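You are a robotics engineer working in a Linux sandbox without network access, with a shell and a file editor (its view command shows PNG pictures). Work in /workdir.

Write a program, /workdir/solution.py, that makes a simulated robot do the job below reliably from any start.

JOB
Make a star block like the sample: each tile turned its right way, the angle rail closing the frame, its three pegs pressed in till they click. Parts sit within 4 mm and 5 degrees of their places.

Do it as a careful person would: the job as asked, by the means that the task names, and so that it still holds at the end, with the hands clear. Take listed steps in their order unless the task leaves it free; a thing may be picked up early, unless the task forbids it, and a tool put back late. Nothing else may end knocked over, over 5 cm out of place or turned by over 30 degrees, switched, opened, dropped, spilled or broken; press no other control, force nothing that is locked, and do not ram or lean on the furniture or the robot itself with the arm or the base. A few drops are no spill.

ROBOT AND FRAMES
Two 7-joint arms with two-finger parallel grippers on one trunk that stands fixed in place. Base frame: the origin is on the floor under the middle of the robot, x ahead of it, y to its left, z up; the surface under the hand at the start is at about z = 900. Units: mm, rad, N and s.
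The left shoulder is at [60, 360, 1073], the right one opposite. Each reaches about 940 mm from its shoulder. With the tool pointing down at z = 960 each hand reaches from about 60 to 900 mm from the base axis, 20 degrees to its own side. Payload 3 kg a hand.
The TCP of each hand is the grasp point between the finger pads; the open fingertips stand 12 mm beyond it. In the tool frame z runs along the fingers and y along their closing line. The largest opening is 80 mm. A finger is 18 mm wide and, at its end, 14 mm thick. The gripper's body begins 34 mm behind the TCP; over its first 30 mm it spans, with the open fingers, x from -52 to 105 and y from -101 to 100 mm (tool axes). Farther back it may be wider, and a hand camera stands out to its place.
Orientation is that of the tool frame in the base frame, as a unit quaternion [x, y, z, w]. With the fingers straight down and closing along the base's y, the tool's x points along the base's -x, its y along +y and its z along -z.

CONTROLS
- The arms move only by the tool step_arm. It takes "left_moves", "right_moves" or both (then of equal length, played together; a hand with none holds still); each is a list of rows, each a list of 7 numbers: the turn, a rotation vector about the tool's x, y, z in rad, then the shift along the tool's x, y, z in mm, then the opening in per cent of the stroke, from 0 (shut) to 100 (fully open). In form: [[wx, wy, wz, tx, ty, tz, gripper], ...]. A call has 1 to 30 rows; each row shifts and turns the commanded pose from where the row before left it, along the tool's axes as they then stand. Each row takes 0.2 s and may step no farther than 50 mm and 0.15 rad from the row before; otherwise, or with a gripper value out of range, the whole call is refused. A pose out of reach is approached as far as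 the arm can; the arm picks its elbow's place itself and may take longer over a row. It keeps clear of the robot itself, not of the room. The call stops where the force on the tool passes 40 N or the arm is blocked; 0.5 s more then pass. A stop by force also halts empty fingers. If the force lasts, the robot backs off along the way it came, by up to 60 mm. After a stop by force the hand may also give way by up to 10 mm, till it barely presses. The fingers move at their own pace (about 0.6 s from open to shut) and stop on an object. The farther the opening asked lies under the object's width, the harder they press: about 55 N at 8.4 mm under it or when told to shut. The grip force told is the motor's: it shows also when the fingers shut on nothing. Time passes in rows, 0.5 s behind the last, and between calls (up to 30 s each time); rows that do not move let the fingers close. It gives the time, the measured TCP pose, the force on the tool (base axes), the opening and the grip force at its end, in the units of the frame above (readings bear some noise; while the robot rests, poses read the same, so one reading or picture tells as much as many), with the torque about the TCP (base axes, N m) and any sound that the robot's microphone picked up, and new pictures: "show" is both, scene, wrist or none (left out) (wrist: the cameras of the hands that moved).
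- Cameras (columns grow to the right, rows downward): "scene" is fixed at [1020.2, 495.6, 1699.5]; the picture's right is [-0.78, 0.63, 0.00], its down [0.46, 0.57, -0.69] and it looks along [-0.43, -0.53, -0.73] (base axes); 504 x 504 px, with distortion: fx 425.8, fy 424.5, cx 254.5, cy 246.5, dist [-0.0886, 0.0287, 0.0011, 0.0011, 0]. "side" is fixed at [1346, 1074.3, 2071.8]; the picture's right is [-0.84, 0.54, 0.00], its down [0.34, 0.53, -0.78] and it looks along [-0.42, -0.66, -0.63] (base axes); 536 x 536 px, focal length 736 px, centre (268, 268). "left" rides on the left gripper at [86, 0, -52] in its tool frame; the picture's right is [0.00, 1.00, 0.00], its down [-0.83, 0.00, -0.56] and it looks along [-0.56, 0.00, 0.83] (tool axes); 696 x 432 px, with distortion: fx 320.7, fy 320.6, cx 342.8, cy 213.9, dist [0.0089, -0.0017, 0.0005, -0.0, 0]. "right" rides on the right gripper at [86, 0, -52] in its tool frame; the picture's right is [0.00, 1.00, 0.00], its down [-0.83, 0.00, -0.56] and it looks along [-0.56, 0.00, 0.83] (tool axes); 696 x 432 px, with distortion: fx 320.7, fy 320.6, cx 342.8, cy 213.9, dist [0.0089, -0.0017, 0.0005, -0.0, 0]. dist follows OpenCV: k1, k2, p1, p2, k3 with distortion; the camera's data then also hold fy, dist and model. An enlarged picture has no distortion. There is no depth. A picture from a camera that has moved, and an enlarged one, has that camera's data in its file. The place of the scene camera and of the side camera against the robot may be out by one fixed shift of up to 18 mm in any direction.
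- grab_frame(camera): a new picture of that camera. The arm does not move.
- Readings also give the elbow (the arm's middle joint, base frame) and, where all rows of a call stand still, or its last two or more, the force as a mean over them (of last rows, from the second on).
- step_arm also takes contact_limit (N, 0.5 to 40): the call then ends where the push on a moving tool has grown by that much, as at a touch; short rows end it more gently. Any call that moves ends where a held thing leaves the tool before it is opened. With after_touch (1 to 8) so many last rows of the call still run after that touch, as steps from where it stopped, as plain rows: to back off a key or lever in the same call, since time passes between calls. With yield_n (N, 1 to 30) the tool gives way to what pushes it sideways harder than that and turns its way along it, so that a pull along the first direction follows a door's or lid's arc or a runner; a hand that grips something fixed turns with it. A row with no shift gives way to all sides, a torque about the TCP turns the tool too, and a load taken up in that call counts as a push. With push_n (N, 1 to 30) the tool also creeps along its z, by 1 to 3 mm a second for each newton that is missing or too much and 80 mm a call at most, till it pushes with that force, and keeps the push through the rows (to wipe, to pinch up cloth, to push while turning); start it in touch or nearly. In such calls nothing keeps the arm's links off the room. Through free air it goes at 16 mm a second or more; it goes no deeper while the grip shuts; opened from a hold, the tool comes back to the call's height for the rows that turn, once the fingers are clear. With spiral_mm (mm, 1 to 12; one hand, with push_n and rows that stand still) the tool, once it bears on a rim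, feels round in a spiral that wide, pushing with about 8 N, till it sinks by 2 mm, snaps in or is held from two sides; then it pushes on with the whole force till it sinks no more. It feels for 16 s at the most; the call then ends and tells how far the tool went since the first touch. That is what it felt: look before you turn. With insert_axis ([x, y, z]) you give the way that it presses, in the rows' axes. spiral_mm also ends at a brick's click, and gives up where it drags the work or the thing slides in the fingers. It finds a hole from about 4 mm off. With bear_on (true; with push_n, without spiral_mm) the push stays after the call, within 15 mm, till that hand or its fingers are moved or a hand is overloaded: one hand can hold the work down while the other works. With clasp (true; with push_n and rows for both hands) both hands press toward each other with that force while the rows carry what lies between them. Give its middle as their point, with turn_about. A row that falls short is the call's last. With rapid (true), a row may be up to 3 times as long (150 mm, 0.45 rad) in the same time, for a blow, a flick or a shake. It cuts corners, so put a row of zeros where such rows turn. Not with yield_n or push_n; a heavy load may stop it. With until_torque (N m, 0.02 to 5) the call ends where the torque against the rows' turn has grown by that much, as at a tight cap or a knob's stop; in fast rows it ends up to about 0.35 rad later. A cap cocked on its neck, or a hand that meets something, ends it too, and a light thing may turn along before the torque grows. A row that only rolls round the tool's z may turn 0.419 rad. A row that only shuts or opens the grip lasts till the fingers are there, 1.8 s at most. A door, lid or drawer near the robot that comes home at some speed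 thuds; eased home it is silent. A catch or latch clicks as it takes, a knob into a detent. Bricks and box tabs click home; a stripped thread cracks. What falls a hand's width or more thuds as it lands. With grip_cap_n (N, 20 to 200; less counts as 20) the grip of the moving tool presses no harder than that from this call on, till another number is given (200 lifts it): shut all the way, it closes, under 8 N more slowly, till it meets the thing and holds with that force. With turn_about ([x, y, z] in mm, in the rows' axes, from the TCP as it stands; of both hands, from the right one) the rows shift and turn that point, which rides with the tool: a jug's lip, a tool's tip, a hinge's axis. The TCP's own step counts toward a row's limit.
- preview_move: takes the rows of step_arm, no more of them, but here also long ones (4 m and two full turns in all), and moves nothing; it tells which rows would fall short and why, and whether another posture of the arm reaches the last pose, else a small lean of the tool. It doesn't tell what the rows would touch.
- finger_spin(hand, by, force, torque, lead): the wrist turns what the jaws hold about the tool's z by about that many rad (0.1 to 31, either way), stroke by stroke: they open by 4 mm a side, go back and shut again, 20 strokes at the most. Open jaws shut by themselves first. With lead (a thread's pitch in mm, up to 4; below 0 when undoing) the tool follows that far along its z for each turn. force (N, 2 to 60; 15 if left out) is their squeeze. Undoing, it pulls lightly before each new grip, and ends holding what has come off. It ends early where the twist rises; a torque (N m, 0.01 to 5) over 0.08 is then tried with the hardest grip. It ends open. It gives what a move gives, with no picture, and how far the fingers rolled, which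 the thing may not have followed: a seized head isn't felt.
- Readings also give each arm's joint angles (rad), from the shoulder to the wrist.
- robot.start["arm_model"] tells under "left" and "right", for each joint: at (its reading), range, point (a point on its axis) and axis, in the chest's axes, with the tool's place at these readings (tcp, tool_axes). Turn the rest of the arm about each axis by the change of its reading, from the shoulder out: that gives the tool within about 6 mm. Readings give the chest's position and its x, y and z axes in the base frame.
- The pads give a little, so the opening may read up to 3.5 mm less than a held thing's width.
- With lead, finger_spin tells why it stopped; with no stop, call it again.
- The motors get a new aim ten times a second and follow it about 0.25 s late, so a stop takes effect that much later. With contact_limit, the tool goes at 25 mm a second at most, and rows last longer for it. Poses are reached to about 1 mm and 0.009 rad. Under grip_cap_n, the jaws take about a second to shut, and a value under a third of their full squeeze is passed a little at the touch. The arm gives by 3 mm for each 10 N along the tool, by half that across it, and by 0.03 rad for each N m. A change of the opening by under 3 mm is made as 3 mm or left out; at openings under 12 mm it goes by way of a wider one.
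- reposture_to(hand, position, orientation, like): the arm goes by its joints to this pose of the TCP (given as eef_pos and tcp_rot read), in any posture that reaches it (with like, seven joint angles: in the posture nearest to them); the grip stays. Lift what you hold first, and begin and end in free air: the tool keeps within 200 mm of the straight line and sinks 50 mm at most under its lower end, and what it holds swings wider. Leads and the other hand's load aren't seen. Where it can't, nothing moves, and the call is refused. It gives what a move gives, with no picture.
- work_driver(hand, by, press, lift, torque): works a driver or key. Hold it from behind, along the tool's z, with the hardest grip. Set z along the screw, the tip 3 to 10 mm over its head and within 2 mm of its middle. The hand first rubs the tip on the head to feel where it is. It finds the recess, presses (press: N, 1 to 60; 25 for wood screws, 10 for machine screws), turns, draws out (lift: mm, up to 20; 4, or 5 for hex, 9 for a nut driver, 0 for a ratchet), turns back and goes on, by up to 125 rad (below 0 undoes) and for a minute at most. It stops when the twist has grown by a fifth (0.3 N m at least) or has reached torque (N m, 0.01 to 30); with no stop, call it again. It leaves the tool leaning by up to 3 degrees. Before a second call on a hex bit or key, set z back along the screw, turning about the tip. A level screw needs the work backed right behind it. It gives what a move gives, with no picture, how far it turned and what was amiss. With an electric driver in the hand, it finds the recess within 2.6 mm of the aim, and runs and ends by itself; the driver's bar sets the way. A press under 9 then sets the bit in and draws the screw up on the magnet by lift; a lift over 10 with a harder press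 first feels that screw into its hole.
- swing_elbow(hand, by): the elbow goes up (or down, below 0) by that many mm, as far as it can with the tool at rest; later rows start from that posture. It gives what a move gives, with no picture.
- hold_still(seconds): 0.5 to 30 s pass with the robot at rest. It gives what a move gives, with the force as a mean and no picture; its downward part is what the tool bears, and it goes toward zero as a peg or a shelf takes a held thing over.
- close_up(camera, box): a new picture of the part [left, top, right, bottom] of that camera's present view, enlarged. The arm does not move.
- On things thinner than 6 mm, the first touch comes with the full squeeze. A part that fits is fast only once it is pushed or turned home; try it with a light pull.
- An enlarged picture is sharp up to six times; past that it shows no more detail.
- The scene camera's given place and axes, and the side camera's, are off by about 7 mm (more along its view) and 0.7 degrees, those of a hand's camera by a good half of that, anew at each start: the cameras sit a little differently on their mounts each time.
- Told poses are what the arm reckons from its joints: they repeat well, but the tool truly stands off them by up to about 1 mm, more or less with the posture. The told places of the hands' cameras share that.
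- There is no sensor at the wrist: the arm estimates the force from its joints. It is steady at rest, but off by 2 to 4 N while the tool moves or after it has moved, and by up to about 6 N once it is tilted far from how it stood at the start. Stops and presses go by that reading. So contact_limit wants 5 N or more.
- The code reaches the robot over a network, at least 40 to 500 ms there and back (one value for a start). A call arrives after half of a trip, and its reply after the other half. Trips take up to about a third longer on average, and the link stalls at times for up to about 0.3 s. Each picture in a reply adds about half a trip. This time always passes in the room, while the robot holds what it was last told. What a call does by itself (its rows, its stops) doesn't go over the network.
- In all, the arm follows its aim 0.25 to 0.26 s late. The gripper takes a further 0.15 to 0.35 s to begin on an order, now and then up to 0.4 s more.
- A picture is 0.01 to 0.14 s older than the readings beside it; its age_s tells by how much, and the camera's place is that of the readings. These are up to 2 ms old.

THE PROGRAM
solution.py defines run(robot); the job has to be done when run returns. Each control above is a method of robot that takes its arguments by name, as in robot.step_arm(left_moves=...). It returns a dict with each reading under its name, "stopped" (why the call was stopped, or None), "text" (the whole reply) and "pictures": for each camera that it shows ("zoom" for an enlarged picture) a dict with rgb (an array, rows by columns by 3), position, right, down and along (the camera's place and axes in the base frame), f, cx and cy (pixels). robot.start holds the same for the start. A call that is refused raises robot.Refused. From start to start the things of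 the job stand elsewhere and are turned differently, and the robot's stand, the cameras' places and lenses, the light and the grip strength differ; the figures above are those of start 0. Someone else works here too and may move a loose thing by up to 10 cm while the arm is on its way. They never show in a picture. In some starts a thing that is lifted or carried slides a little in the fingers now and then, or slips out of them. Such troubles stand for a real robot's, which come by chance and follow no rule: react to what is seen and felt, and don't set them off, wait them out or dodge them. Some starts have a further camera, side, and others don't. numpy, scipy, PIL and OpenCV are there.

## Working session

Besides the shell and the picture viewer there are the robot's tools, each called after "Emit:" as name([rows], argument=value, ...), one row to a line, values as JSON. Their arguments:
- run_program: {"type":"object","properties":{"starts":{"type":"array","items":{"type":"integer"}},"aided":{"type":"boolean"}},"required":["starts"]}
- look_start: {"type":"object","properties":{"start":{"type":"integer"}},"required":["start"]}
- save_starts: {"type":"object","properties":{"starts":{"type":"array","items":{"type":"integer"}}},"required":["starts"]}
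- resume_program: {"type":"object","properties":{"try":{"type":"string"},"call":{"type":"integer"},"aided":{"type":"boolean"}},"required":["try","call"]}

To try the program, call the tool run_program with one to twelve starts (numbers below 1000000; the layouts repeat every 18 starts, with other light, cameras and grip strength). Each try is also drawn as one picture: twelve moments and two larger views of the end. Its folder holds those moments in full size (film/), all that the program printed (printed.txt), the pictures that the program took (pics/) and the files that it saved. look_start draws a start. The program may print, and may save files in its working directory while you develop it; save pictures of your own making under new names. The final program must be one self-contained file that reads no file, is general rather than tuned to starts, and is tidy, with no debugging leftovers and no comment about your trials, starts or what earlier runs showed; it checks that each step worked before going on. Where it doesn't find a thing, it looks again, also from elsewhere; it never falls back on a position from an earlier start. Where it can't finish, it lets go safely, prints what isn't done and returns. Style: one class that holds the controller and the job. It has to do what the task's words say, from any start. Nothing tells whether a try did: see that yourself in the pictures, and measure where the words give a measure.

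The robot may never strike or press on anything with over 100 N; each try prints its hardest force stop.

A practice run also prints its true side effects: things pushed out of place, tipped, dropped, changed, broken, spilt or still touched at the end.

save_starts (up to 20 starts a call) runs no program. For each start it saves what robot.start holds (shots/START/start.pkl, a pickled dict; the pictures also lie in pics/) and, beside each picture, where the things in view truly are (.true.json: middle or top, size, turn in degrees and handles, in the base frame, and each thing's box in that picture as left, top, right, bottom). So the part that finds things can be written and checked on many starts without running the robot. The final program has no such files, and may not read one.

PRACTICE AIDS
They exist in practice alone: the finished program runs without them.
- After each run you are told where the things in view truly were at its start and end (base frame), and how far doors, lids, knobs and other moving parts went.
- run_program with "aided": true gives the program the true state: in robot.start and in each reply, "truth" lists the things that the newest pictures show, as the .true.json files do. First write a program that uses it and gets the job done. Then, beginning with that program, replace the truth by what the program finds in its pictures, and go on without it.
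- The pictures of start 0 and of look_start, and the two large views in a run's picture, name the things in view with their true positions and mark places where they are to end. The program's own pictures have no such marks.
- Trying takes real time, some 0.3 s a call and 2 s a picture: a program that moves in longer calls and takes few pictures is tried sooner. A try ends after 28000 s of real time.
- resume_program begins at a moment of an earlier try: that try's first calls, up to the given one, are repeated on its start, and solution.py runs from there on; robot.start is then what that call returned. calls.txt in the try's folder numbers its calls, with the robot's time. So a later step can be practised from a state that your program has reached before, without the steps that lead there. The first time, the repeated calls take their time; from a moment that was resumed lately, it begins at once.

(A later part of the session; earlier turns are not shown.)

```bash
cd /workdir && cat src/finders.py
```

```text
# ---------------------------------------------------------------- finding the parts

PALETTE = {"blue": (-0.21, -0.44), "cream": (0.07, 0.13), "red": (0.8, 0.05), "yellow": (0.22, 0.76),
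           "wood": (0.26, 0.45), "brown": (0.4, 0.32), "green": (-1.0, 0.35)}
KINDS = {"plain": ("cream", "cream"), "blue": ("blue", "cream"), "red": ("red", "yellow")}
LOOKS = {"cream": ["cream", "wood", "brown"], "blue": ["blue"], "red": ["red"], "yellow": ["yellow", "wood"]}
STOCK = {"plain": 4, "blue": 8, "red": 4}
SURE = 0.8      # the share of its edges that must show for a tile to be beyond doubt
CELLS = list(itertools.product(range(4), repeat=2))
TILE_CORNERS = square(TILE / 2, TILE_H)
TILE_RIM = outline(rectangle(TILE / 2 - 1, TILE / 2 - 1), 4, 6)[:, 0]
TILE_CORE = np.r_[square(TILE / 4, TILE_H / 2), [(0, 0, TILE_H / 2)]]
FOOTPRINT = np.array(list(itertools.product(range(-30, 31, 10), range(-30, 31, 10), [8])))
BOARD_FACE = np.array(list(itertools.product(range(-90, 91, 20), range(-90, 91, 20), [FLOOR_H])))
SLOTS = [frame(0, k * PEG_SPACING, HOLDER_H + PEG_PROUD) for k in (-1, 0, 1)]
QUARTERS = np.array([place(frame(yaw=turn), [(8, 0, TILE_H), (12, 0, TILE_H), (15, 8, TILE_H),
                                             (15, 0, TILE_H), (15, -8, TILE_H)])
                     for turn in (0, 90, 180, 270)])


def colour_names(colours):
    gaps = np.linalg.norm(chroma(colours)[..., None, :] - np.array(list(PALETTE.values())), axis=-1)
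    return np.array(list(PALETTE))[gaps.argmin(-1)]


def cell_pose(cell, turn=0.0):
    """A tile's place on the board; cells count from the corner of the fixed rails."""
    x, y = INNER - TILE_PITCH * (np.array(cell) + 0.5)
    return frame(x, y, FLOOR_H, turn)


def body_of(kind):
    return PLAIN_TILE if kind == "plain" else HALVED_TILE


def decode(names, seen=True, agreement=0.7):
    """A tile's kind, or None, from the colours in its quarters, and the turn of its dark half."""
    seen, best = np.broadcast_to(seen, names.shape), (agreement, None, 0)
    for (kind, halves), k in itertools.product(KINDS.items(), range(4)):
        shares = [np.isin(names[rows], LOOKS[colour])[seen[rows]].sum() / max(seen[rows].sum(), 3)
                  for colour, rows in zip(halves, np.roll(range(4), -k).reshape(2, 2))]
        if min(shares) > best[0] + 1e-6:
            best = min(shares), kind, 0 if kind == "plain" else 90 * k
    return best[1:]


def read_tile(view, pose, blinds=(), agreement=0.55):
    """The kind of the tile at this pose, or None, and the pose turned to match its colours."""
    points = place(pose, QUARTERS)
    names = colour_names(sample(view.image, project(view, points)))
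    kind, turn = decode(names, in_sight(view, points, blinds), agreement)
    return kind, pose @ frame(yaw=turn)


def on_level(view, pose, z):
    """The level tile standing at height z whose top lies on the same line of sight."""
    top = place(pose, [0, 0, TILE_H])
    top = view.eye + (top - view.eye) * (view.eye[2] - z - TILE_H) / (view.eye[2] - top[2])
    return frame(top[0], top[1], z, coords(pose)[3])


def mat_share(view, points):
    """At how many of the points the picture shows the green mat."""
    return np.mean(colour_names(colours_at(view, points)) == "green")


def ground_under(view, pose, radius):
    """The height of the mat or of the table, whichever shows round this place."""
    return MAT_Z if mat_share(view, place(pose, circle(0, 0, 0, radius, 24)[:, 0])) > 0.3 else TABLE_Z


def fit_tile(view, kind, guess, blinds, tilt=0.0):
    """The tile of this kind whose outline shows about at the guessed pose, or None."""
    found = fit(view, body_of(kind), guess, [3, 3, tilt / 3, 6, tilt, tilt], blinds)
    if found.count < 14 or found.quality < 0.62:
        return None
    on_top = found.points[found.points[:, 2] == TILE_H]
    sides = [np.sum(sign * on_top[:, axis] == TILE / 2) for axis in (0, 1) for sign in (1, -1)]
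    return SimpleNamespace(kind=kind, pose=found.pose, quality=found.quality) if sorted(sides)[1] > 1 else None


def measure_tile(view, guess, blinds, tilt=0.0):
    """The tile that lies about at the guessed pose, told by its colours, or None."""
    kind, pose = read_tile(view, guess, blinds)
    if kind is None or not in_frame(view, place(pose, TILE_CORNERS), 6).all():
        return None
    tile = fit_tile(view, kind, pose, blinds, tilt)
    if tile is None or read_tile(view, tile.pose, blinds, 0.7)[0] != kind:
        return None
    if kind == "plain":
        names = colour_names(sample(view.image, project(view, place(tile.pose, QUARTERS))))
        tile.quality -= 0.15 * np.isin(names, ["wood", "brown"]).mean() + 3 * np.isin(names, ["blue", "red"]).mean()
    return tile if tile.quality > 0.62 else None


def measure_stray(view, guess, blinds):
    """The tile about at the guessed pose, at whatever height and slope it lies, or None."""
    rough = fit(view, PLAIN_TILE, guess, [3, 3, 8, 4, 6, 6], blinds)
    tile = measure_tile(view, rough.pose, blinds, 6) if rough.quality > 0.5 else None
    if tile is None or slope(tile.pose) > 9:
        return tile
    level = min(ground_under(view, tile.pose, 34), *LEVELS[1:], key=lambda z: abs(z - tile.pose[2, 3]))
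    return measure_tile(view, on_level(view, tile.pose, level), blinds)


def measure_hold(view, body, hold):
    """How far the part in the hand has slid from this hold, as a pose in the tool frame, or None."""
    def attempt(x, z, pitch, reach):
        guess = view.tool @ frame(x, 0, z, 0, pitch) @ inverse(hold)
        return fit(view, body, guess, reach, about=hold)

    found = attempt(0, 0, 0, [2, 2, 2, 0, 1.5, 0])
    if found.quality < 0.85:
        slides = itertools.product((0, -4, 4, -8, 8), (0, 4, 8), (0, -6, 6, -12, 12, -18, 18))
        other = max((attempt(*slide, [2.5, 1.5, 2.5, 0, 3.5, 0]) for slide in slides), key=lambda f: f.quality)
        found = other if other.quality > found.quality + 0.1 else found
    measure_hold.last = found.quality, found.count, coords(inverse(view.tool) @ found.pose @ hold)  #DBG
    return inverse(view.tool) @ found.pose @ hold if found.quality > 0.6 else None


def find_tiles(view, centre, radius, known=(), blinds=()):
    """The tiles that lie on the table or the mat round the centre; known poses are tried first."""
    plan = plan_view(view, frame(*centre[:2], (TABLE_Z + MAT_Z) / 2 + TILE_H), radius)
    tiles = []
    for guess in [*known, *search(plan, PLAIN_TILE, 90, 400)]:
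        if all(distance(guess, tile.pose) > 8 for tile in tiles) and read_tile(view, guess, blinds)[0]:
            guess = on_level(view, guess, ground_under(view, guess, 34))
            tiles += filter(None, [measure_tile(view, guess, blinds)])
    return sift(tiles)


def sift(parts, room=0.85 * TILE):
    """Of parts that would overlap, the best seen."""
    kept = []
    for part in sorted(parts, key=lambda part: -part.quality):
        if all(distance(part.pose, other.pose) > room for other in kept):
            kept.append(part)
    return kept


def find_board(view, centre):
    """The board's pose in a wide view, or None."""
    hub = frame(*np.mean(BOARD_SHAPE.top, 0))
    strip = np.linspace(-70, 50, 9)
    best = None
    for pose in search(plan_view(view, frame(*centre[:2], MAT_Z + FLOOR_H), 450, 2.0), BOARD_SHAPE, 90, 5):
        for turn in (0, 90, 180, 270):
            guess = pose @ hub @ frame(yaw=turn) @ inverse(hub)
            light, dark = ([np.median(colours_at(view, place(guess, points))) for points in
                            ([(at, s, z) for s in strip], [(s, at, z) for s in strip])]
                           for at, z in ((RAIL_SEAT, FLOOR_H), (-RAIL_SEAT, FLOOR_H + RAIL_H)))
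            if min(light) > 1.15 * max(dark) and mat_share(view, place(guess, BOARD_FACE)) < 0.06:
                found = fit(view, BOARD_SHAPE, guess, [6, 6, 10, 2, 0, 0])
                if found.quality > 0.55 and (best is None or found.count > best.count):
                    best = found
    return None if best is None else frame(*best.pose[:2, 3], MAT_Z, coords(best.pose)[3])


def read_sample(view):
    """The sample's design as {cell: (kind, turn)} and the pose of its face, or None.

    Its red and yellow middle is the anchor, and its four quarters are read together.
    """
    warm = chroma(cv2.GaussianBlur(view.image, (0, 0), 1.0)).sum(-1) > 0.6
    warm = cv2.morphologyEx(warm.astype(np.uint8), cv2.MORPH_OPEN, np.ones((5, 5)))
    blobs = cv2.findContours(warm, cv2.RETR_LIST, cv2.CHAIN_APPROX_NONE)[0]
    anchor = np.float32(square(TILE_PITCH))
    middles = {cell: TILE_PITCH * (1.5 - np.array(cell)) for cell in CELLS}
    for blob in sorted(blobs, key=cv2.contourArea, reverse=True)[:30]:
        hull = cv2.convexHull(blob)
        corners = cv2.approxPolyDP(hull, 0.05 * cv2.arcLength(hull, True), True).astype(np.float32)
        if len(corners) != 4 or cv2.contourArea(corners) < 600:
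            continue
        if cv2.contourArea(corners, oriented=True) > 0:
            corners = corners[::-1].copy()
        warp = cv2.getPerspectiveTransform(anchor[:, :2].copy(), corners)
        design = {}
        for cell in CELLS:
            points = np.concatenate([place(frame(yaw=turn) @ frame(*middles[cell]), QUARTERS)
                                     for turn in (0, 90, 180, 270)], 1)[..., :2]
            pixels = cv2.perspectiveTransform(points, warp)
            design[cell] = decode(colour_names(sample(view.image, pixels)))
        kinds = [kind for kind, _ in design.values()]
        if any(kinds.count(kind) != count for kind, count in STOCK.items()):
            continue
        edges = np.concatenate([place(frame(*middles[cell], -TILE_H, turn), body_of(kind).edges)
                                for cell, (kind, turn) in design.items()])
        face = shape([edges[np.abs(edges[:, :, 2]).max(1) < 0.1]], [])
        rays = (corners[:, 0] - view.centre) / view.focal
        _, turns, shifts, _ = cv2.solvePnPGeneric(anchor, rays, np.eye(3), None, flags=cv2.SOLVEPNP_IPPE)
        fits = []
        for turn, shift in zip(turns, shifts):
            pose = frame(*shift[:, 0])
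            pose[:3, :3] = cv2.Rodrigues(turn)[0]
            rough = fit(view, face, view.camera @ pose, [2, 2, 25, 2, 12, 12])
            fits.append(fit(view, face, rough.pose, [1, 1, 10, 1, 8, 8]))
        best = max(fits, key=lambda found: found.quality)
        if best.quality > 0.5:
            return design, best.pose
    return None


def landing_planes(centre, height, tilt):
    """The planes in which the top of a dropped thing of this height may lie: level ones, then leaning ones."""
    planes = [frame(*centre[:2], level + height) for level in LEVELS]
    return planes + [frame(*centre[:2], level + height + 8, yaw, tilt)
                     for level in LEVELS[:2] for yaw in range(0, 360, 45)]


def find_strays(view, centre, radius, blinds):
    """The tiles round the centre, whatever they lie on."""
    tiles = []
    for plane in landing_planes(centre, TILE_H, 25):
        for guess in search(plan_view(view, plane, radius), PLAIN_TILE, 90, 40 if slope(plane) < 1 else 10):
            known = any(np.linalg.norm(project(view, place(guess, [0, 0, TILE_H]))
                                       - project(view, place(tile.pose, [0, 0, TILE_H]))) < 6
                        for tile in tiles if tile.quality > SURE)
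            if not known and read_tile(view, guess, blinds)[0]:
                tiles += filter(None, [measure_stray(view, guess, blinds)])
    return tiles


def measure_rail(view, guess, blinds, tilt=0.0):
    """The fit of the rail about at the guessed pose, or None."""
    points = place(guess, [(*np.roll([along, 0], k), RAIL_H) for along in range(15, 140, 8) for k in (0, 1)])
    seen = in_sight(view, points, blinds)
    if seen.mean() < 0.5 or mat_share(view, points[seen]) > 0.1:
        return None
    middle = frame(RAIL_LEG / 4, RAIL_LEG / 4, RAIL_H)
    found = fit(view, RAIL_SHAPE, guess, [4, 4, 2 * tilt, 2, tilt, tilt], blinds, middle)
    if tilt:
        found = fit(view, RAIL_SHAPE, found.pose, [2, 2, tilt, 1, tilt / 2, tilt / 2], blinds, middle)
    return found if found.quality > 0.65 and found.count > 40 else None


def find_rail(view, centre, radius, blinds, known=(), dropped=False):
    """The pose of the angle rail, or None. It lies on the mat unless it was dropped."""
    guesses = list(known)
    for plane in landing_planes(centre, RAIL_H, 10)[:None if dropped else 1]:
        guesses += search(plan_view(view, plane, radius), RAIL_SHAPE, 360, 2 if dropped else 12)
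    fits = filter(None, (measure_rail(view, guess, blinds, 5 * dropped) for guess in guesses))
    best = max(fits, key=lambda found: found.count, default=None)
    return best and best.pose


def find_holder(view, centre, radius, pegs, known=()):
    """The pose of the block that holds so many pegs, or None. At a known pose it may be empty."""
    def stocked(pose, share):
        return sum(brass_share(view, pose @ slot, HEAD_H) > share for slot in SLOTS) >= max(pegs, 1)

    plan = plan_view(view, frame(*centre[:2], TABLE_Z + HOLDER_H), radius)
    guesses = [guess for guess in search(plan, HOLDER_SHAPE, 180, 150) if stocked(guess, 0.3)]
    fits = [fit(view, HOLDER_SHAPE, guess, [4, 4, 0, 3, 0, 0]) for guess in guesses]
    fits = [found for found in fits if stocked(found.pose, 0.7)]
    fits += [fit(view, HOLDER_SHAPE, guess, [4, 4, 0, 3, 0, 0]) for guess in known]
    best = max(fits, key=lambda found: found.quality, default=None)
    return best.pose if best and best.quality > 0.7 and best.count > 25 else None


def is_brass(colours):
    warm, yellow = chroma(colours).T
    return (warm > 0.0) & (yellow > 0.6)


def brass_share(view, pose, length):
    """How much of a peg at this pose, so far down from its top, has the colour of brass."""
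    spots = [(x, y, z) for x, y in rectangle(1.5, 1.5) for z in np.arange(-2, -length, -2.5)]
    return is_brass(colours_at(view, place(pose, spots))).mean()


def gloss(view, pose):
    """How much the brightness varies across a lying peg; a flat yellow face shows next to none."""
    spots = [(0, share * radius, -depth) for share in np.linspace(-0.7, 0.7, 9)
             for radius, depths in ((HEAD_R, (4, 7, 10)), (SHAFT_R, (22, 27, 32))) for depth in depths]
    colours = colours_at(view, place(pose, spots))
    bright = np.log(colours[is_brass(colours)].sum(1) + 24)
    return np.ptp(np.percentile(bright, [15, 85])) if len(bright) else 0.0


def measure_peg(view, guess, reach, blinds=()):
    """The peg that stands in a hole or lies about at the guessed pose, or None."""
    found = fit(view, peg_shape(place(inverse(guess), view.eye)), guess, reach, blinds)
    found = fit(view, peg_shape(place(inverse(found.pose), view.eye)), found.pose, np.minimum(reach, 1), blinds)
    lying = slope(guess) > 45
    brass = brass_share(view, found.pose, PEG_H if lying else HEAD_H)
    measure_peg.last = found.quality, found.count, brass, gloss(view, found.pose)  #DBG
    looks_right = brass > 0.8 and gloss(view, found.pose) > 0.27 if lying else brass > 0.55
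    if found.quality < 0.55 or found.count < 20 or not looks_right:
        return None
    return SimpleNamespace(pose=found.pose, quality=found.quality + brass)


def measure_held_peg(view, hold, level):
    """The pose of a held peg whose tip touches this level."""
    view, peg = SimpleNamespace(**{**vars(view), "fingers": []}), view.tool @ inverse(hold)
    peg[2, 3] += level - place(peg, [0, 0, -PEG_H])[2]
    tip = frame(0, 0, -PEG_H, coords(hold @ FINGERS_DOWN)[3])
    guesses = [peg @ tip @ frame(x, pitch=pitch) @ inverse(tip) for x in (0, -4, 4) for pitch in (0, -7, 7)]
    found = best_fit(view, peg_shape(place(inverse(peg), view.eye)), guesses, [2.5, 1.5, 0, 0, 3.5, 1.5],
                     about=tip, bias=0.12)
    measure_held_peg.last = found.quality, coords(inverse(view.tool @ inverse(hold) @ tip) @ found.pose @ tip)  #DBG
    return found.pose if found.quality > 0.55 else peg


def find_fallen_pegs(view, centre, radius, level, blinds):
    """The pegs that lie on their sides at this height."""
    pegs = []
    for guess in search(plan_view(view, frame(*centre[:2], level + HEAD_R), radius, 1.0), LYING_PEG, 360, 300):
        guess = guess @ frame(z=0.5, pitch=-84)
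        if brass_share(view, guess, PEG_H) > 0.4:
            pegs += filter(None, [measure_peg(view, guess, [0, 3, 3, 0, 4, 8], blinds)])
    return sift(pegs, PEG_H)
```

```bash
cd /workdir && cat src/motion.py && sed -n 1,250p src/job.py
```

```text
# ---------------------------------------------------------------- controller and job

class StarBlock:
    def __init__(self, robot):
        self.robot, self.reading = robot, robot.start
        self.arms = {hand: self.describe_arm(hand) for hand in ("left", "right")}
        self.hand = None                # the hand at work; the other one is parked
        self.board = self.rail = self.holder = self.design = None
        self.fixtures = []              # solids that the hands keep away from
        self.tiles = []                 # loose tiles
        self.vacated = []               # places from which a tile was taken
        self.laid = {}                  # cell: the tile's pose on the board
        self.fallen = []                # pegs that lie about
        self.pinned = []                # the holes whose pegs are home
        self.clicks = 0                 # how many clicks were heard
        self.origin = None              # the stance and the opening of the last grasp
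        self.lost = None                # the point near which a part has got away

    # ------------------------------------------------------------ arms

    def describe_arm(self, hand):
        model = self.reading["arm_model"][hand]
        point, axis = np.array(model["point"]), np.array(model["axis"])
        flange = np.array(model["tcp"]) - point[5]
        back = abs(flange @ axis[6])
        lens = self.reading["pictures"][hand]
        twist = np.degrees(model["range"][6]) * (1 if hand == "left" else -1)
        return SimpleNamespace(
            shoulder=point[0] + self.reading["chest position"], back=back,
            aside=np.sqrt(flange @ flange - back ** 2), twist=(twist.min() + 14, twist.max() - 14),
            span=np.linalg.norm(point[3] - point[0]) + np.linalg.norm(point[5] - point[3]) - 7,
            aim=stance_of(self.tool(hand), 0.0), opening=STROKE, mount=np.eye(4), balance=np.ones(3),
            focal=lens["f"], centre=(lens["cx"], lens["cy"]), size=np.array(lens["rgb"].shape[1::-1]))

    def tool(self, hand):
        pose = np.eye(4)
        pose[:3, :3] = Rotation.from_quat(self.reading[hand + "_tcp_rot"]).as_matrix()
        pose[:3, 3] = self.reading[hand + "_eef_pos"]
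        return pose

    def overreach(self, hand, stance):
        """By how much the wrist would be too far from the shoulder."""
        arm, pose = self.arms[hand], tool_pose(stance)
        line = pose[:3, 3] - arm.back * pose[:3, 2] - arm.shoulder
        along = line @ pose[:3, 2]
        return np.hypot(along, np.sqrt(line @ line - along ** 2) - arm.aside) - arm.span

    def reachable(self, hand, stance):
        arm, pose = self.arms[hand], tool_pose(stance)
        line = pose[:2, 3] - arm.back * pose[:2, 2] - arm.shoulder[:2]
        twist = stance[3] - np.degrees(np.arctan2(line[1], line[0]))
        return (arm.twist[0] < twist < arm.twist[1] and np.linalg.norm(line) > 280
                and self.overreach(hand, stance) < 0)

    def stance_for(self, hand, pose):
        """The stance in which the arm reaches this pose of the tool, or None."""
        stance = stance_of(pose, np.mean(self.arms[hand].twist))
        for turns in (0, 360, -360):
            if self.reachable(hand, stance + [0, 0, 0, turns, 0, 0]):
                return stance + [0, 0, 0, turns, 0, 0]
        return None

    def within_reach(self, hand, stance):
        """The stance, drawn toward the shoulder as far as the arm needs."""
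        stance = np.array(stance, float)
        inward = self.arms[hand].shoulder[:2] - stance[:2]
        while self.overreach(hand, stance) > 3:
            stance[:2] += 2 * inward / np.linalg.norm(inward)
        return stance

    def send(self, hand, stances, **options):
        """Play one row for each stance. Returns why the arm stopped, or None."""
        arm = self.arms[hand]
        for first in range(0, len(stances), 30):
            rows, pose = [], tool_pose(arm.aim)
            for stance in stances[first:first + 30]:
                step, pose = inverse(pose) @ tool_pose(stance), tool_pose(stance)
                turn = Rotation.from_matrix(step[:3, :3]).as_rotvec()
                rows.append(np.r_[turn, step[:3, 3], arm.opening / STROKE * 100].tolist())
            self.reading = self.robot.step_arm(**{hand + "_moves": rows}, **options)
            self.clicks += any(sound in str(self.reading.get("heard")) for sound in ("snap", "click"))
            actual = stance_of(self.tool(hand), stance[3])
            miss = actual - stance
            astray = np.abs(miss).max() > 3
            if self.reading["stopped"] or (astray and "contact_limit" not in options):
                self.note('STOP', hand, (self.reading['stopped'] or '')[:70], stance, miss)  #DBG
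                arm.aim = actual
                return self.reading["stopped"] or "the hand fell short"
            arm.aim = stance if astray else stance + 0.2 * miss
        return None

    def move(self, hand, *waypoints, pace=45.0, opening=None, **options):
        """Go through the waypoints in straight lines, by at most pace mm a row."""
        arm = self.arms[hand]
        if opening is not None:
            arm.opening = float(np.clip(opening, 0, STROKE))
        stances, start = [], arm.aim
        for goal in waypoints:
            change = np.asarray(goal, float) - start
            turn = np.hypot(abs(change[3]) + 0.5 * abs(change[4]), np.hypot(*change[4:]))
            count = max(1, int(np.ceil(max(np.linalg.norm(change[:3]) / pace, turn / 8.0))))
            stances += [self.within_reach(hand, start + change * k / count) for k in range(1, count)]
            start = start + change
            stances += [start, start]
        return self.send(hand, stances, **options)

    def position(self, hand):
        return self.tool(hand)[:3, 3]

    def lift(self, hand, by):
        return self.move(hand, self.within_reach(hand, raised(self.arms[hand].aim, by)), pace=15)

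    def grip(self, hand, opening):
        arm = self.arms[hand]
        arm.opening, aim = float(np.clip(opening, 0, STROKE)), arm.aim
        self.send(hand, [aim])
        arm.aim = arm.aim if self.reading["stopped"] else aim
        return self.reading[hand + "_width"]

    def parts(self, *but):
        """The solids of everything that lies on and round the board, but for the parts at these poses."""
        bodies = [(PLAIN_TILE, tile.pose) for tile in self.tiles if tile.quality > SURE]
        bodies += [(BOARD_SHAPE, self.board), (RAIL_SHAPE, self.rail), (HOLDER_SHAPE, self.holder)]
        bodies += [(PEG_SHAPE, self.peg_pose(hole)) for hole in self.pinned]
        bodies = [(body, pose) for body, pose in bodies if not listed(pose, [None, *but])]
        return self.laid_solids() + [solid for body, pose in bodies for solid in solids(body, pose)]

    def laid_solids(self, *but):
        return [solid for cell, pose in self.laid.items() if cell not in but
                for solid in solids(PLAIN_TILE, self.board @ pose)]

    def clearance(self, stance, opening, *but):
        """The spare room of a hand that comes down to this stance."""
        points, needs = hand_points(opening)
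        points = place(tool_pose(stance), points)
        gaps = points[:, 2] - TABLE_Z + 1
        for back, low, high in self.parts(*but) + self.fixtures:
            local = place(back, points)
            gaps = np.minimum(gaps, np.maximum((local - high).max(1), (low - local)[:, :2].max(1)))
        return (gaps - needs).min()

    def travel(self, hand, goal, floor=OVERHEAD, **options):
        """Go to a stance, crossing no lower than floor and turning where there is room."""
        start, opening = self.arms[hand].aim, self.arms[hand].opening
        first, last = (self.within_reach(hand, raised(end, max(0, floor - end[2]))) for end in (start, goal))
        ways = [[first, last], [first, np.r_[last[:3], first[3:]], last],
                [first, np.r_[first[:3], last[3:]], last]]
        if self.board is not None:
            middle = place(self.board, [-100, -50, max(first[2], last[2]) - MAT_Z])
            ways.append([first, np.r_[middle, first[3:]], np.r_[middle, last[3:]], last])
        ways = [[self.within_reach(hand, stance) for stance in way] for way in ways]

        def room(way):
            return min(0.0, *(self.clearance(a + (b - a) * k / 10, opening)
                              for a, b in zip(way, way[1:]) for k in range(1, 10)))

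        way = ways[0] if room(ways[0]) == 0 else max(ways, key=room)
        way = [b for a, b in zip([start, *way], [*way, goal]) if np.abs(b - a).max() > 0.5]
        return self.move(hand, *way, **options) if way else None

    def unwind(self, hand):
        """Many moves wind the shoulder's joints up toward their limits: set them back in free air."""
        joints = self.reading[hand + "_joint angles"]
        if max(abs(joints[0] - POSTURE[0]), abs(joints[2])) > 1.3:
            self.note("unwind", hand, joints)  #DBG
            rest = np.array([620, 150 if hand == "left" else -150, 1160, 0, 0, 0.0])
            self.travel(hand, rest, floor=1080)
            turn = Rotation.from_matrix(tool_pose(rest)[:3, :3]).as_quat().tolist()
            self.reading = self.robot.reposture_to(hand=hand, position=rest[:3].tolist(), orientation=turn,
                                                   like=POSTURE)
            self.arms[hand].aim = stance_of(self.tool(hand), 0.0)

    def use(self, hand):
        """Make this the working hand and park the other one."""
        if hand != self.hand:
            self.park("left" if hand == "right" else "right")
            self.hand = hand
        self.unwind(hand)

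    def park(self, hand):
        side = 1 if hand == "left" else -1
        aim = self.arms[hand].aim
        above = self.within_reach(hand, raised(aim, max(0, 1080 - aim[2])))
        self.move(hand, above, [450, side * 250, 1220, 0, 0, 0], [330, side * 520, 1250, 0, 0, 0])

    # ------------------------------------------------------------ looking

    def look(self, hand, points=None):
        """A picture from the hand's camera; with points, enlarged to the part that holds them."""
        arm, tool, width = self.arms[hand], self.tool(hand), self.reading[hand + "_width"]
        if points is None:
            picture = self.robot.grab_frame(camera=hand)["pictures"][hand]
        else:
            local = place(inverse(tool @ arm.mount @ CAMERA), points)
            pixels = local[:, :2] / local[:, 2:] * arm.focal + arm.centre
            half = arm.size / 2 * np.clip((np.ptp(pixels, axis=0) / arm.size).max(), 1 / 6, 0.99)
            middle = np.clip((pixels.min(0) + pixels.max(0)) / 2, half, arm.size - half)
            box = np.r_[middle - half, middle + half].round().astype(int).tolist()
            picture = self.robot.close_up(camera=hand, box=box)["pictures"]["zoom"]
        self.keep(picture, tool, arm, width)  #DBG
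        return make_view(picture, tool, arm.mount, arm.balance, width)

    def viewpoint(self, hand, point, away, yaw=None, pitch=0.0):
        """The stance nearest to that yaw and pitch from which the camera faces the point."""
        yaw = self.arms[hand].aim[3] if yaw is None else yaw
        target = place(CAMERA, [0, -0.11 * away, away])
        options = itertools.product(np.arange(-300, 301, 10), np.arange(-30, 36, 5))
        for turn, lean in sorted(options, key=lambda o: abs(o[0]) / 4 + abs(o[1] - pitch)):
            stance = np.array([0, 0, 0, yaw + turn, lean, 0], float)
            stance[:3] = point - place(tool_pose(stance), target)
            if self.reachable(hand, stance) and self.clearance(stance, STROKE) > 5:
                return stance
        return None

    def inspect(self, hand, point, away, yaw=0.0, pitch=15.0, radius=None):
        """Look at a point from that far away, enlarging a square of the radius if one is given."""
        self.use(hand)
        stance = self.viewpoint(hand, point, away, yaw, pitch)
        if stance is not None:
            self.travel(hand, stance, opening=0)
        return self.look(hand, radius and point + square(radius))

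    # ------------------------------------------------------------ getting to know the scene

    def locate_board(self):
        """Find the board in a wide view and calibrate the right camera on it."""
        self.use("right")
        for x, y, yaw in ((540, -175, 0), (500, -50, 20), (500, -300, 0), (450, 100, 30), (420, -175, 0)):
            self.travel("right", np.array([x, y, 1260, yaw, 15, 0.0]), opening=0)
            self.board = find_board(self.look("right"), (x + 160, y))
            if self.board is not None and self.calibrate_camera("right", 20.0):
                return
        raise RuntimeError("I can't find the board")

    def calibrate_camera(self, hand, trust):
        """Learn the camera's true place on the hand and its colour cast from views of the board."""
        arm, side = self.arms[hand], 1 if hand == "right" else -1
        views = [self.inspect(hand, place(self.board, [0, 0, FLOOR_H]), away, side * yaw, pitch, 118)
                 for yaw, pitch, away in ((0, 25, 300), (0, -15, 260), (90, 10, 280), (180, 25, 300))]
        guesses = [self.board @ frame(x, y, z) for x, y, z in itertools.product((-6, 6), repeat=3)]
        fits = [best_fit(view, BOARD_SHAPE, guesses, [8, 8, 8, 2, 0, 0]) for view in views]
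        for _ in range(2):
            fits = [fit(view, BOARD_SHAPE, found.pose, [3, 3, 3, 1, 1.5, 1.5]) for view, found in zip(views, fits)]
            self.note("cal", hand, [100 * found.quality for found in fits])  #DBG
            good = [(view, found) for view, found in zip(views, fits) if found.quality > 0.75]
            if len(good) < 2:
                return False
            mount, board, spread = calibrate(*zip(*good), self.board, trust)
            fits = [SimpleNamespace(pose=view.camera @ inverse(camera_pose(view, mount)) @ board) for view in views]
        self.note("mount", hand, coords(inverse(CAMERA) @ mount @ CAMERA), coords(board), spread)  #DBG
        if len(good) < 3 or spread > 0.6:
            return False
        floor = list(itertools.product(range(-60, 61, 10), range(-60, 61, 10), [FLOOR_H]))
        colours = np.concatenate([colours_at(view, place(found.pose, floor)) for view, found in good])
        red, blue = np.median(chroma(colours), 0) - (0.26, 0.42)
        arm.mount, arm.balance = mount, arm.balance * np.exp([-red, 0, blue])
        self.board = frame(*board[:2, 3], MAT_Z, coords(board)[3])
        return True

    def study_sample(self):
        """Read the design off the sample, and keep the hands away from that side of the table."""
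        for x, y, yaw in ((60, -360, -70), (60, -300, -50), (300, 0, 0), (60, 360, 70)):
            view = self.inspect("right", place(self.board, [x, y, 90]), 470, yaw, -25)
            found = read_sample(view)
            if found is None:
                continue
            closer = read_sample(self.look("right", place(found[1], square(150))))
            if closer is not None and closer[0] == found[0]:
                self.design, face = closer
                self.fixtures.append((inverse(face), np.array([-104, -104, -200]), np.array([104, 104, 17])))
                self.note("sample", "".join(k[0] + str(t // 90) for k, t in self.design.values()))  #DBG
                return
        raise RuntimeError("I can't read the sample")

    def note_tiles(self, view, centre, radius):
        """Bring the list of loose tiles up to date with a view. Returns those seen in it."""
        known = [tile.pose for tile in self.tiles if np.linalg.norm(tile.pose[:2, 3] - centre[:2]) < radius]
        seen = []
        for tile in find_tiles(view, centre, radius, known, solids(BOARD_SHAPE, self.board) + self.laid_solids()):
            rivals = [other for other in self.tiles if distance(tile.pose, other.pose) < 0.85 * TILE]
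            for other in rivals:
                if other.kind == tile.kind and distance(tile.pose, other.pose) < 5:
                    tile.quality = max(tile.quality, other.quality) + 0.03
            possible = not self.on_board(tile.pose, 15) and not inside(tile.pose[:3, 3], self.fixtures)
            if possible and all(tile.quality >= min(other.quality, 0.88) for other in rivals):
                self.tiles = [other for other in self.tiles if not listed(other, rivals)] + [tile]
                seen.append(tile)
        return seen

    def note_holder(self, view, centre, radius):
        """Bring the pose of the pegs' holder up to date with a view."""
        stock = len(RAIL_HOLES) - len(self.pinned) - len(self.fallen)
        holder = find_holder(view, centre, radius, stock, [] if self.holder is None else [self.holder])
        at_sample = holder is not None and inside(place(holder, square(HOLDER[1], HOLDER_H)), self.fixtures)
        self.holder = None if at_sample else holder

    def on_board(self, pose, margin=TILE / 2):
        return np.abs(place(inverse(self.board), pose[:3, 3])[:2]).max() < BOARD + margin

    def survey(self):
        """Look round the board till all tiles that are still wanted, the rail and the pegs are found."""
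        self.tiles = []
        spots = ((-60, -150, 370, 0), (-90, 190, 370, 20), (-190, 380, 330, 30), (100, 160, 300, 0),
                 (100, -200, 300, 0), (-200, -150, 300, 0), (-200, 130, 300, 0))
        for turn, (x, y, away, yaw) in itertools.product((0, 50), spots):
            point = place(self.board, [x, y, 0])
            view = self.inspect("right", point, away - turn, yaw + turn)
            self.note_tiles(view, point, 340)
            if turn and self.missing():
                self.tiles += filter(None, [self.spot_stray(view, point, 220)])
            if self.rail is None:
                self.rail = find_rail(view, point, 340, solids(BOARD_SHAPE, self.board, 1))
            if self.holder is None:
                self.note_holder(view, point, 340)
            self.note("survey", x, y, len(self.tiles), self.missing(), self.rail is not None, self.holder is not None)  #DBG
            if not self.missing() and self.rail is not None and self.holder is not None:
                break

    def view_board(self, blinds=()):
        """Look down on the board and measure anew where it lies."""
        for away, yaw in ((250, 0), (300, 60), (340, 0)):
            view = self.inspect(self.hand, place(self.board, [0, 0, FLOOR_H]), away, yaw, 20, away / 2)
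            if self.track_board(view, 6, blinds):
                return view
            if away > 250:
                moved = find_board(self.look(self.hand), self.board[:3, 3])
                self.board = self.board if moved is None else moved
        raise RuntimeError("I have lost sight of the board")

    def track_board(self, view, reach, blinds):
        """Follow the board if it has slid by up to reach. Returns whether it shows in the view."""
        found = fit(view, BOARD_SHAPE, self.board, [reach, reach, 0, reach / 2, 0, 0],
                    [*self.parts(self.board), *blinds])
        self.note("board", found.quality, coords(inverse(self.board) @ found.pose)[[0, 1, 3]])  #DBG
        shows = found.quality > 0.7 and mat_share(view, place(found.pose, BOARD_FACE)) < 0.04
        if shows:
            self.board = found.pose
        return shows

    def retrace(self):
        """Views along the last carry, from where the load was missed back to where it was taken."""
        missed, self.lost = self.lost[:2], None
        back = self.origin.stance[:2] - missed
        length = max(np.linalg.norm(back), 1.0)
        for (away, yaw), run in itertools.product(((270, 0), (310, 70)), np.arange(40, length + 150, 150)):
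            point = np.r_[missed + back * min(run / length, 1), LEVELS[1]]
            yield self.inspect(self.hand, point, away, yaw, 25, away / 2), point

    # ------------------------------------------------------------ handling

    def way_to(self, hand, part, hold, width, cost):
        """The way to take a part with this hold (the tool's pose in the part's frame), or None."""
        stance = self.stance_for(hand, part.pose @ hold)
        opening = stance is not None and self.widest_opening(stance, part.pose, width)
        if not opening:
            return None
        return SimpleNamespace(hand=hand, part=part, hold=hold, stance=stance, width=width, opening=opening,
                               cost=cost + (width + 18 - opening) / 3)

    def widest_opening(self, stance, pose, width):
        """The widest opening with which the hand has room round the part at this pose, or None."""
        openings = [width + spare for spare in (18, 12, 8, 5)]
        return next((opening for opening in openings if self.clearance(stance, opening, pose) > 0.5), None)

    def approach(self, way, away):
        """Bring the hand that far from its hold, where its camera sees the part. Returns whether it is there."""
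        self.use(way.hand)
        stance = stance_of(tool_pose(way.stance) @ frame(z=-away), way.stance[3])
        return not self.travel(way.hand, self.within_reach(way.hand, stance), opening=way.width + 18)

    def grasp(self, way, pose, up=(0, 0, 1)):
        """Come down round the part, now seen at this pose, close on it and lift. Returns whether it is held."""
        hand, stance = way.hand, stance_of(pose @ way.hold, way.stance[3])
        opening = self.widest_opening(stance, pose, way.width) or way.opening
        self.origin = SimpleNamespace(stance=stance, opening=opening)
        self.move(hand, self.within_reach(hand, stance + np.r_[20 * np.array(up), 0, 0, 0]), opening=opening)
        stopped = self.move(hand, stance, contact_limit=10)
        held = not stopped and 0.65 * way.width < self.grip(hand, 0) < way.width + 2.5
        self.note("  grasp", opening, bool(stopped), self.reading[hand + "_width"], self.reading[hand + "_grip_force"])  #DBG
        if not held:
            self.grip(hand, opening)
            self.lost = stance[:3]
        self.lift(hand, 25)
        return held and self.loaded(hand)

    def loaded(self, hand):
        """Whether the shut fingers still have something between them. If not, note where it was missed."""
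        if self.reading["stopped"]:
            self.grip(hand, 0)
        if self.reading[hand + "_width"] < 4:
            self.note("SLIP", self.arms[hand].aim)  #DBG
            self.lost = self.position(hand)
        return self.reading[hand + "_width"] >= 4

    def check_hold(self, hand, body, hold):
        """The hold as it now is, or None if the part has slipped out."""
        if not self.loaded(hand):
            return None
        slide = measure_hold(self.look(hand), body, hold)
        self.note("  hold", *measure_hold.last)  #DBG
        if slide is None:
            return hold
        x, _, z, _, pitch, _ = coords(slide)
        return hold @ inverse(frame(x, 0, z, 0, pitch * (abs(pitch) > 1.5)))

    def set_down(self, hand, stance, opening, aside=np.zeros(3), early=6):
        """Lower the load beside its place, slide it over by aside, let go and lift the hand.

        Returns False, without letting go, if the load slips out or touches more than early mm too high.
        """
        beside = stance - np.r_[aside, 0, 0, 0]
        self.move(hand, self.within_reach(hand, raised(beside, 22)))
        if not self.loaded(hand):
            return False
        self.move(hand, raised(beside, 1.5), raised(stance, 1.5), raised(stance, 0.3), contact_limit=8)
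        self.note("  down", stance_of(self.tool(hand), stance[3]) - stance, self.reading[hand + "_ft_force"])  #DBG
        down = self.loaded(hand) and self.position(hand)[2] < stance[2] + early
        if down:
            self.grip(hand, opening)
        self.lift(hand, 26)
        return down

    def put_back(self):
        """Return whatever is in the hand to where it was taken."""
        hand = self.hand
        if self.arms[hand].opening == 0 and self.reading[hand + "_width"] >= 4:
            self.note("put back")  #DBG
            self.travel(hand, self.within_reach(hand, raised(self.origin.stance, 45)))
            self.set_down(hand, self.origin.stance, self.origin.opening, early=np.inf)
            self.lost = self.position(hand)

    def find_room(self, ways, rest, usable):
        """One of the ways and a free place to which it can bring its part so that it is usable, or None.

        rest is the part's pose on the ground, in the frame of that place.
        """
        spots = [spot for spot in self.vacated if not inside(place(spot, FOOTPRINT), self.parts())]
        spots.sort(key=lambda spot: distance(spot, self.board @ frame(-200, -50)))
        for way in sorted(ways, key=lambda way: way.cost + (way.hand == "left"))[:12]:
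            heading = coords(way.part.pose @ inverse(rest))[3]
            for spot, turn in itertools.product(spots[:6], (0, 45, -45, 90, -90, 135, -135, 180)):
                moved = SimpleNamespace(**{**vars(way.part), "pose": frame(*spot[:3, 3], heading + turn) @ rest})
                stance = self.stance_for(way.hand, moved.pose @ way.hold)
                if stance is not None and self.clearance(stance, way.width + 8) > 2 and usable(moved):
                    self.note("fetch", way.hand, way.stance, stance)  #DBG
                    way.moved, way.landing = moved, stance
                    return way
        return None

    def carry_off(self, way):
        """Bring the held part to the free place that was found for it. Returns whether it lies there."""
        self.travel(way.hand, self.within_reach(way.hand, raised(way.landing, 35)))
        return self.loaded(way.hand) and self.set_down(way.hand, way.landing, way.width + 8, early=np.inf)

    def push(self, point, ahead, run, *but):
        """With the flank of the shut fingers, push over the last run mm up to the point.

        The point's height is that of the fingertips.
        """
        hand, heading = self.hand, np.degrees(np.arctan2(ahead[1], ahead[0]))
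        tips = np.array([(x, y, z) for x, y in rectangle(FINGER_W / 2, FINGER_T) for z in (TIP, TIP - 8)])
        options = []
        for lean, yaw in itertools.product((0, 5, -5, 10, -10, 15, -15, 20, -20), (-90, 90)):
            for pitch, roll in ((lean, 0), (0, lean)):
                pose = tool_pose([0, 0, 0, heading + yaw, pitch, roll])
                corners = place(pose, tips)
                pose[:3, 3] = point - (corners @ ahead).max() * ahead - [0, 0, corners[:, 2].min()]
                end = self.stance_for(hand, pose)
                if end is not None:
                    options.append((abs(lean) + abs(end[3] - self.arms[hand].aim[3]) / 30, len(options), end))
        for _, _, end in sorted(options):
```

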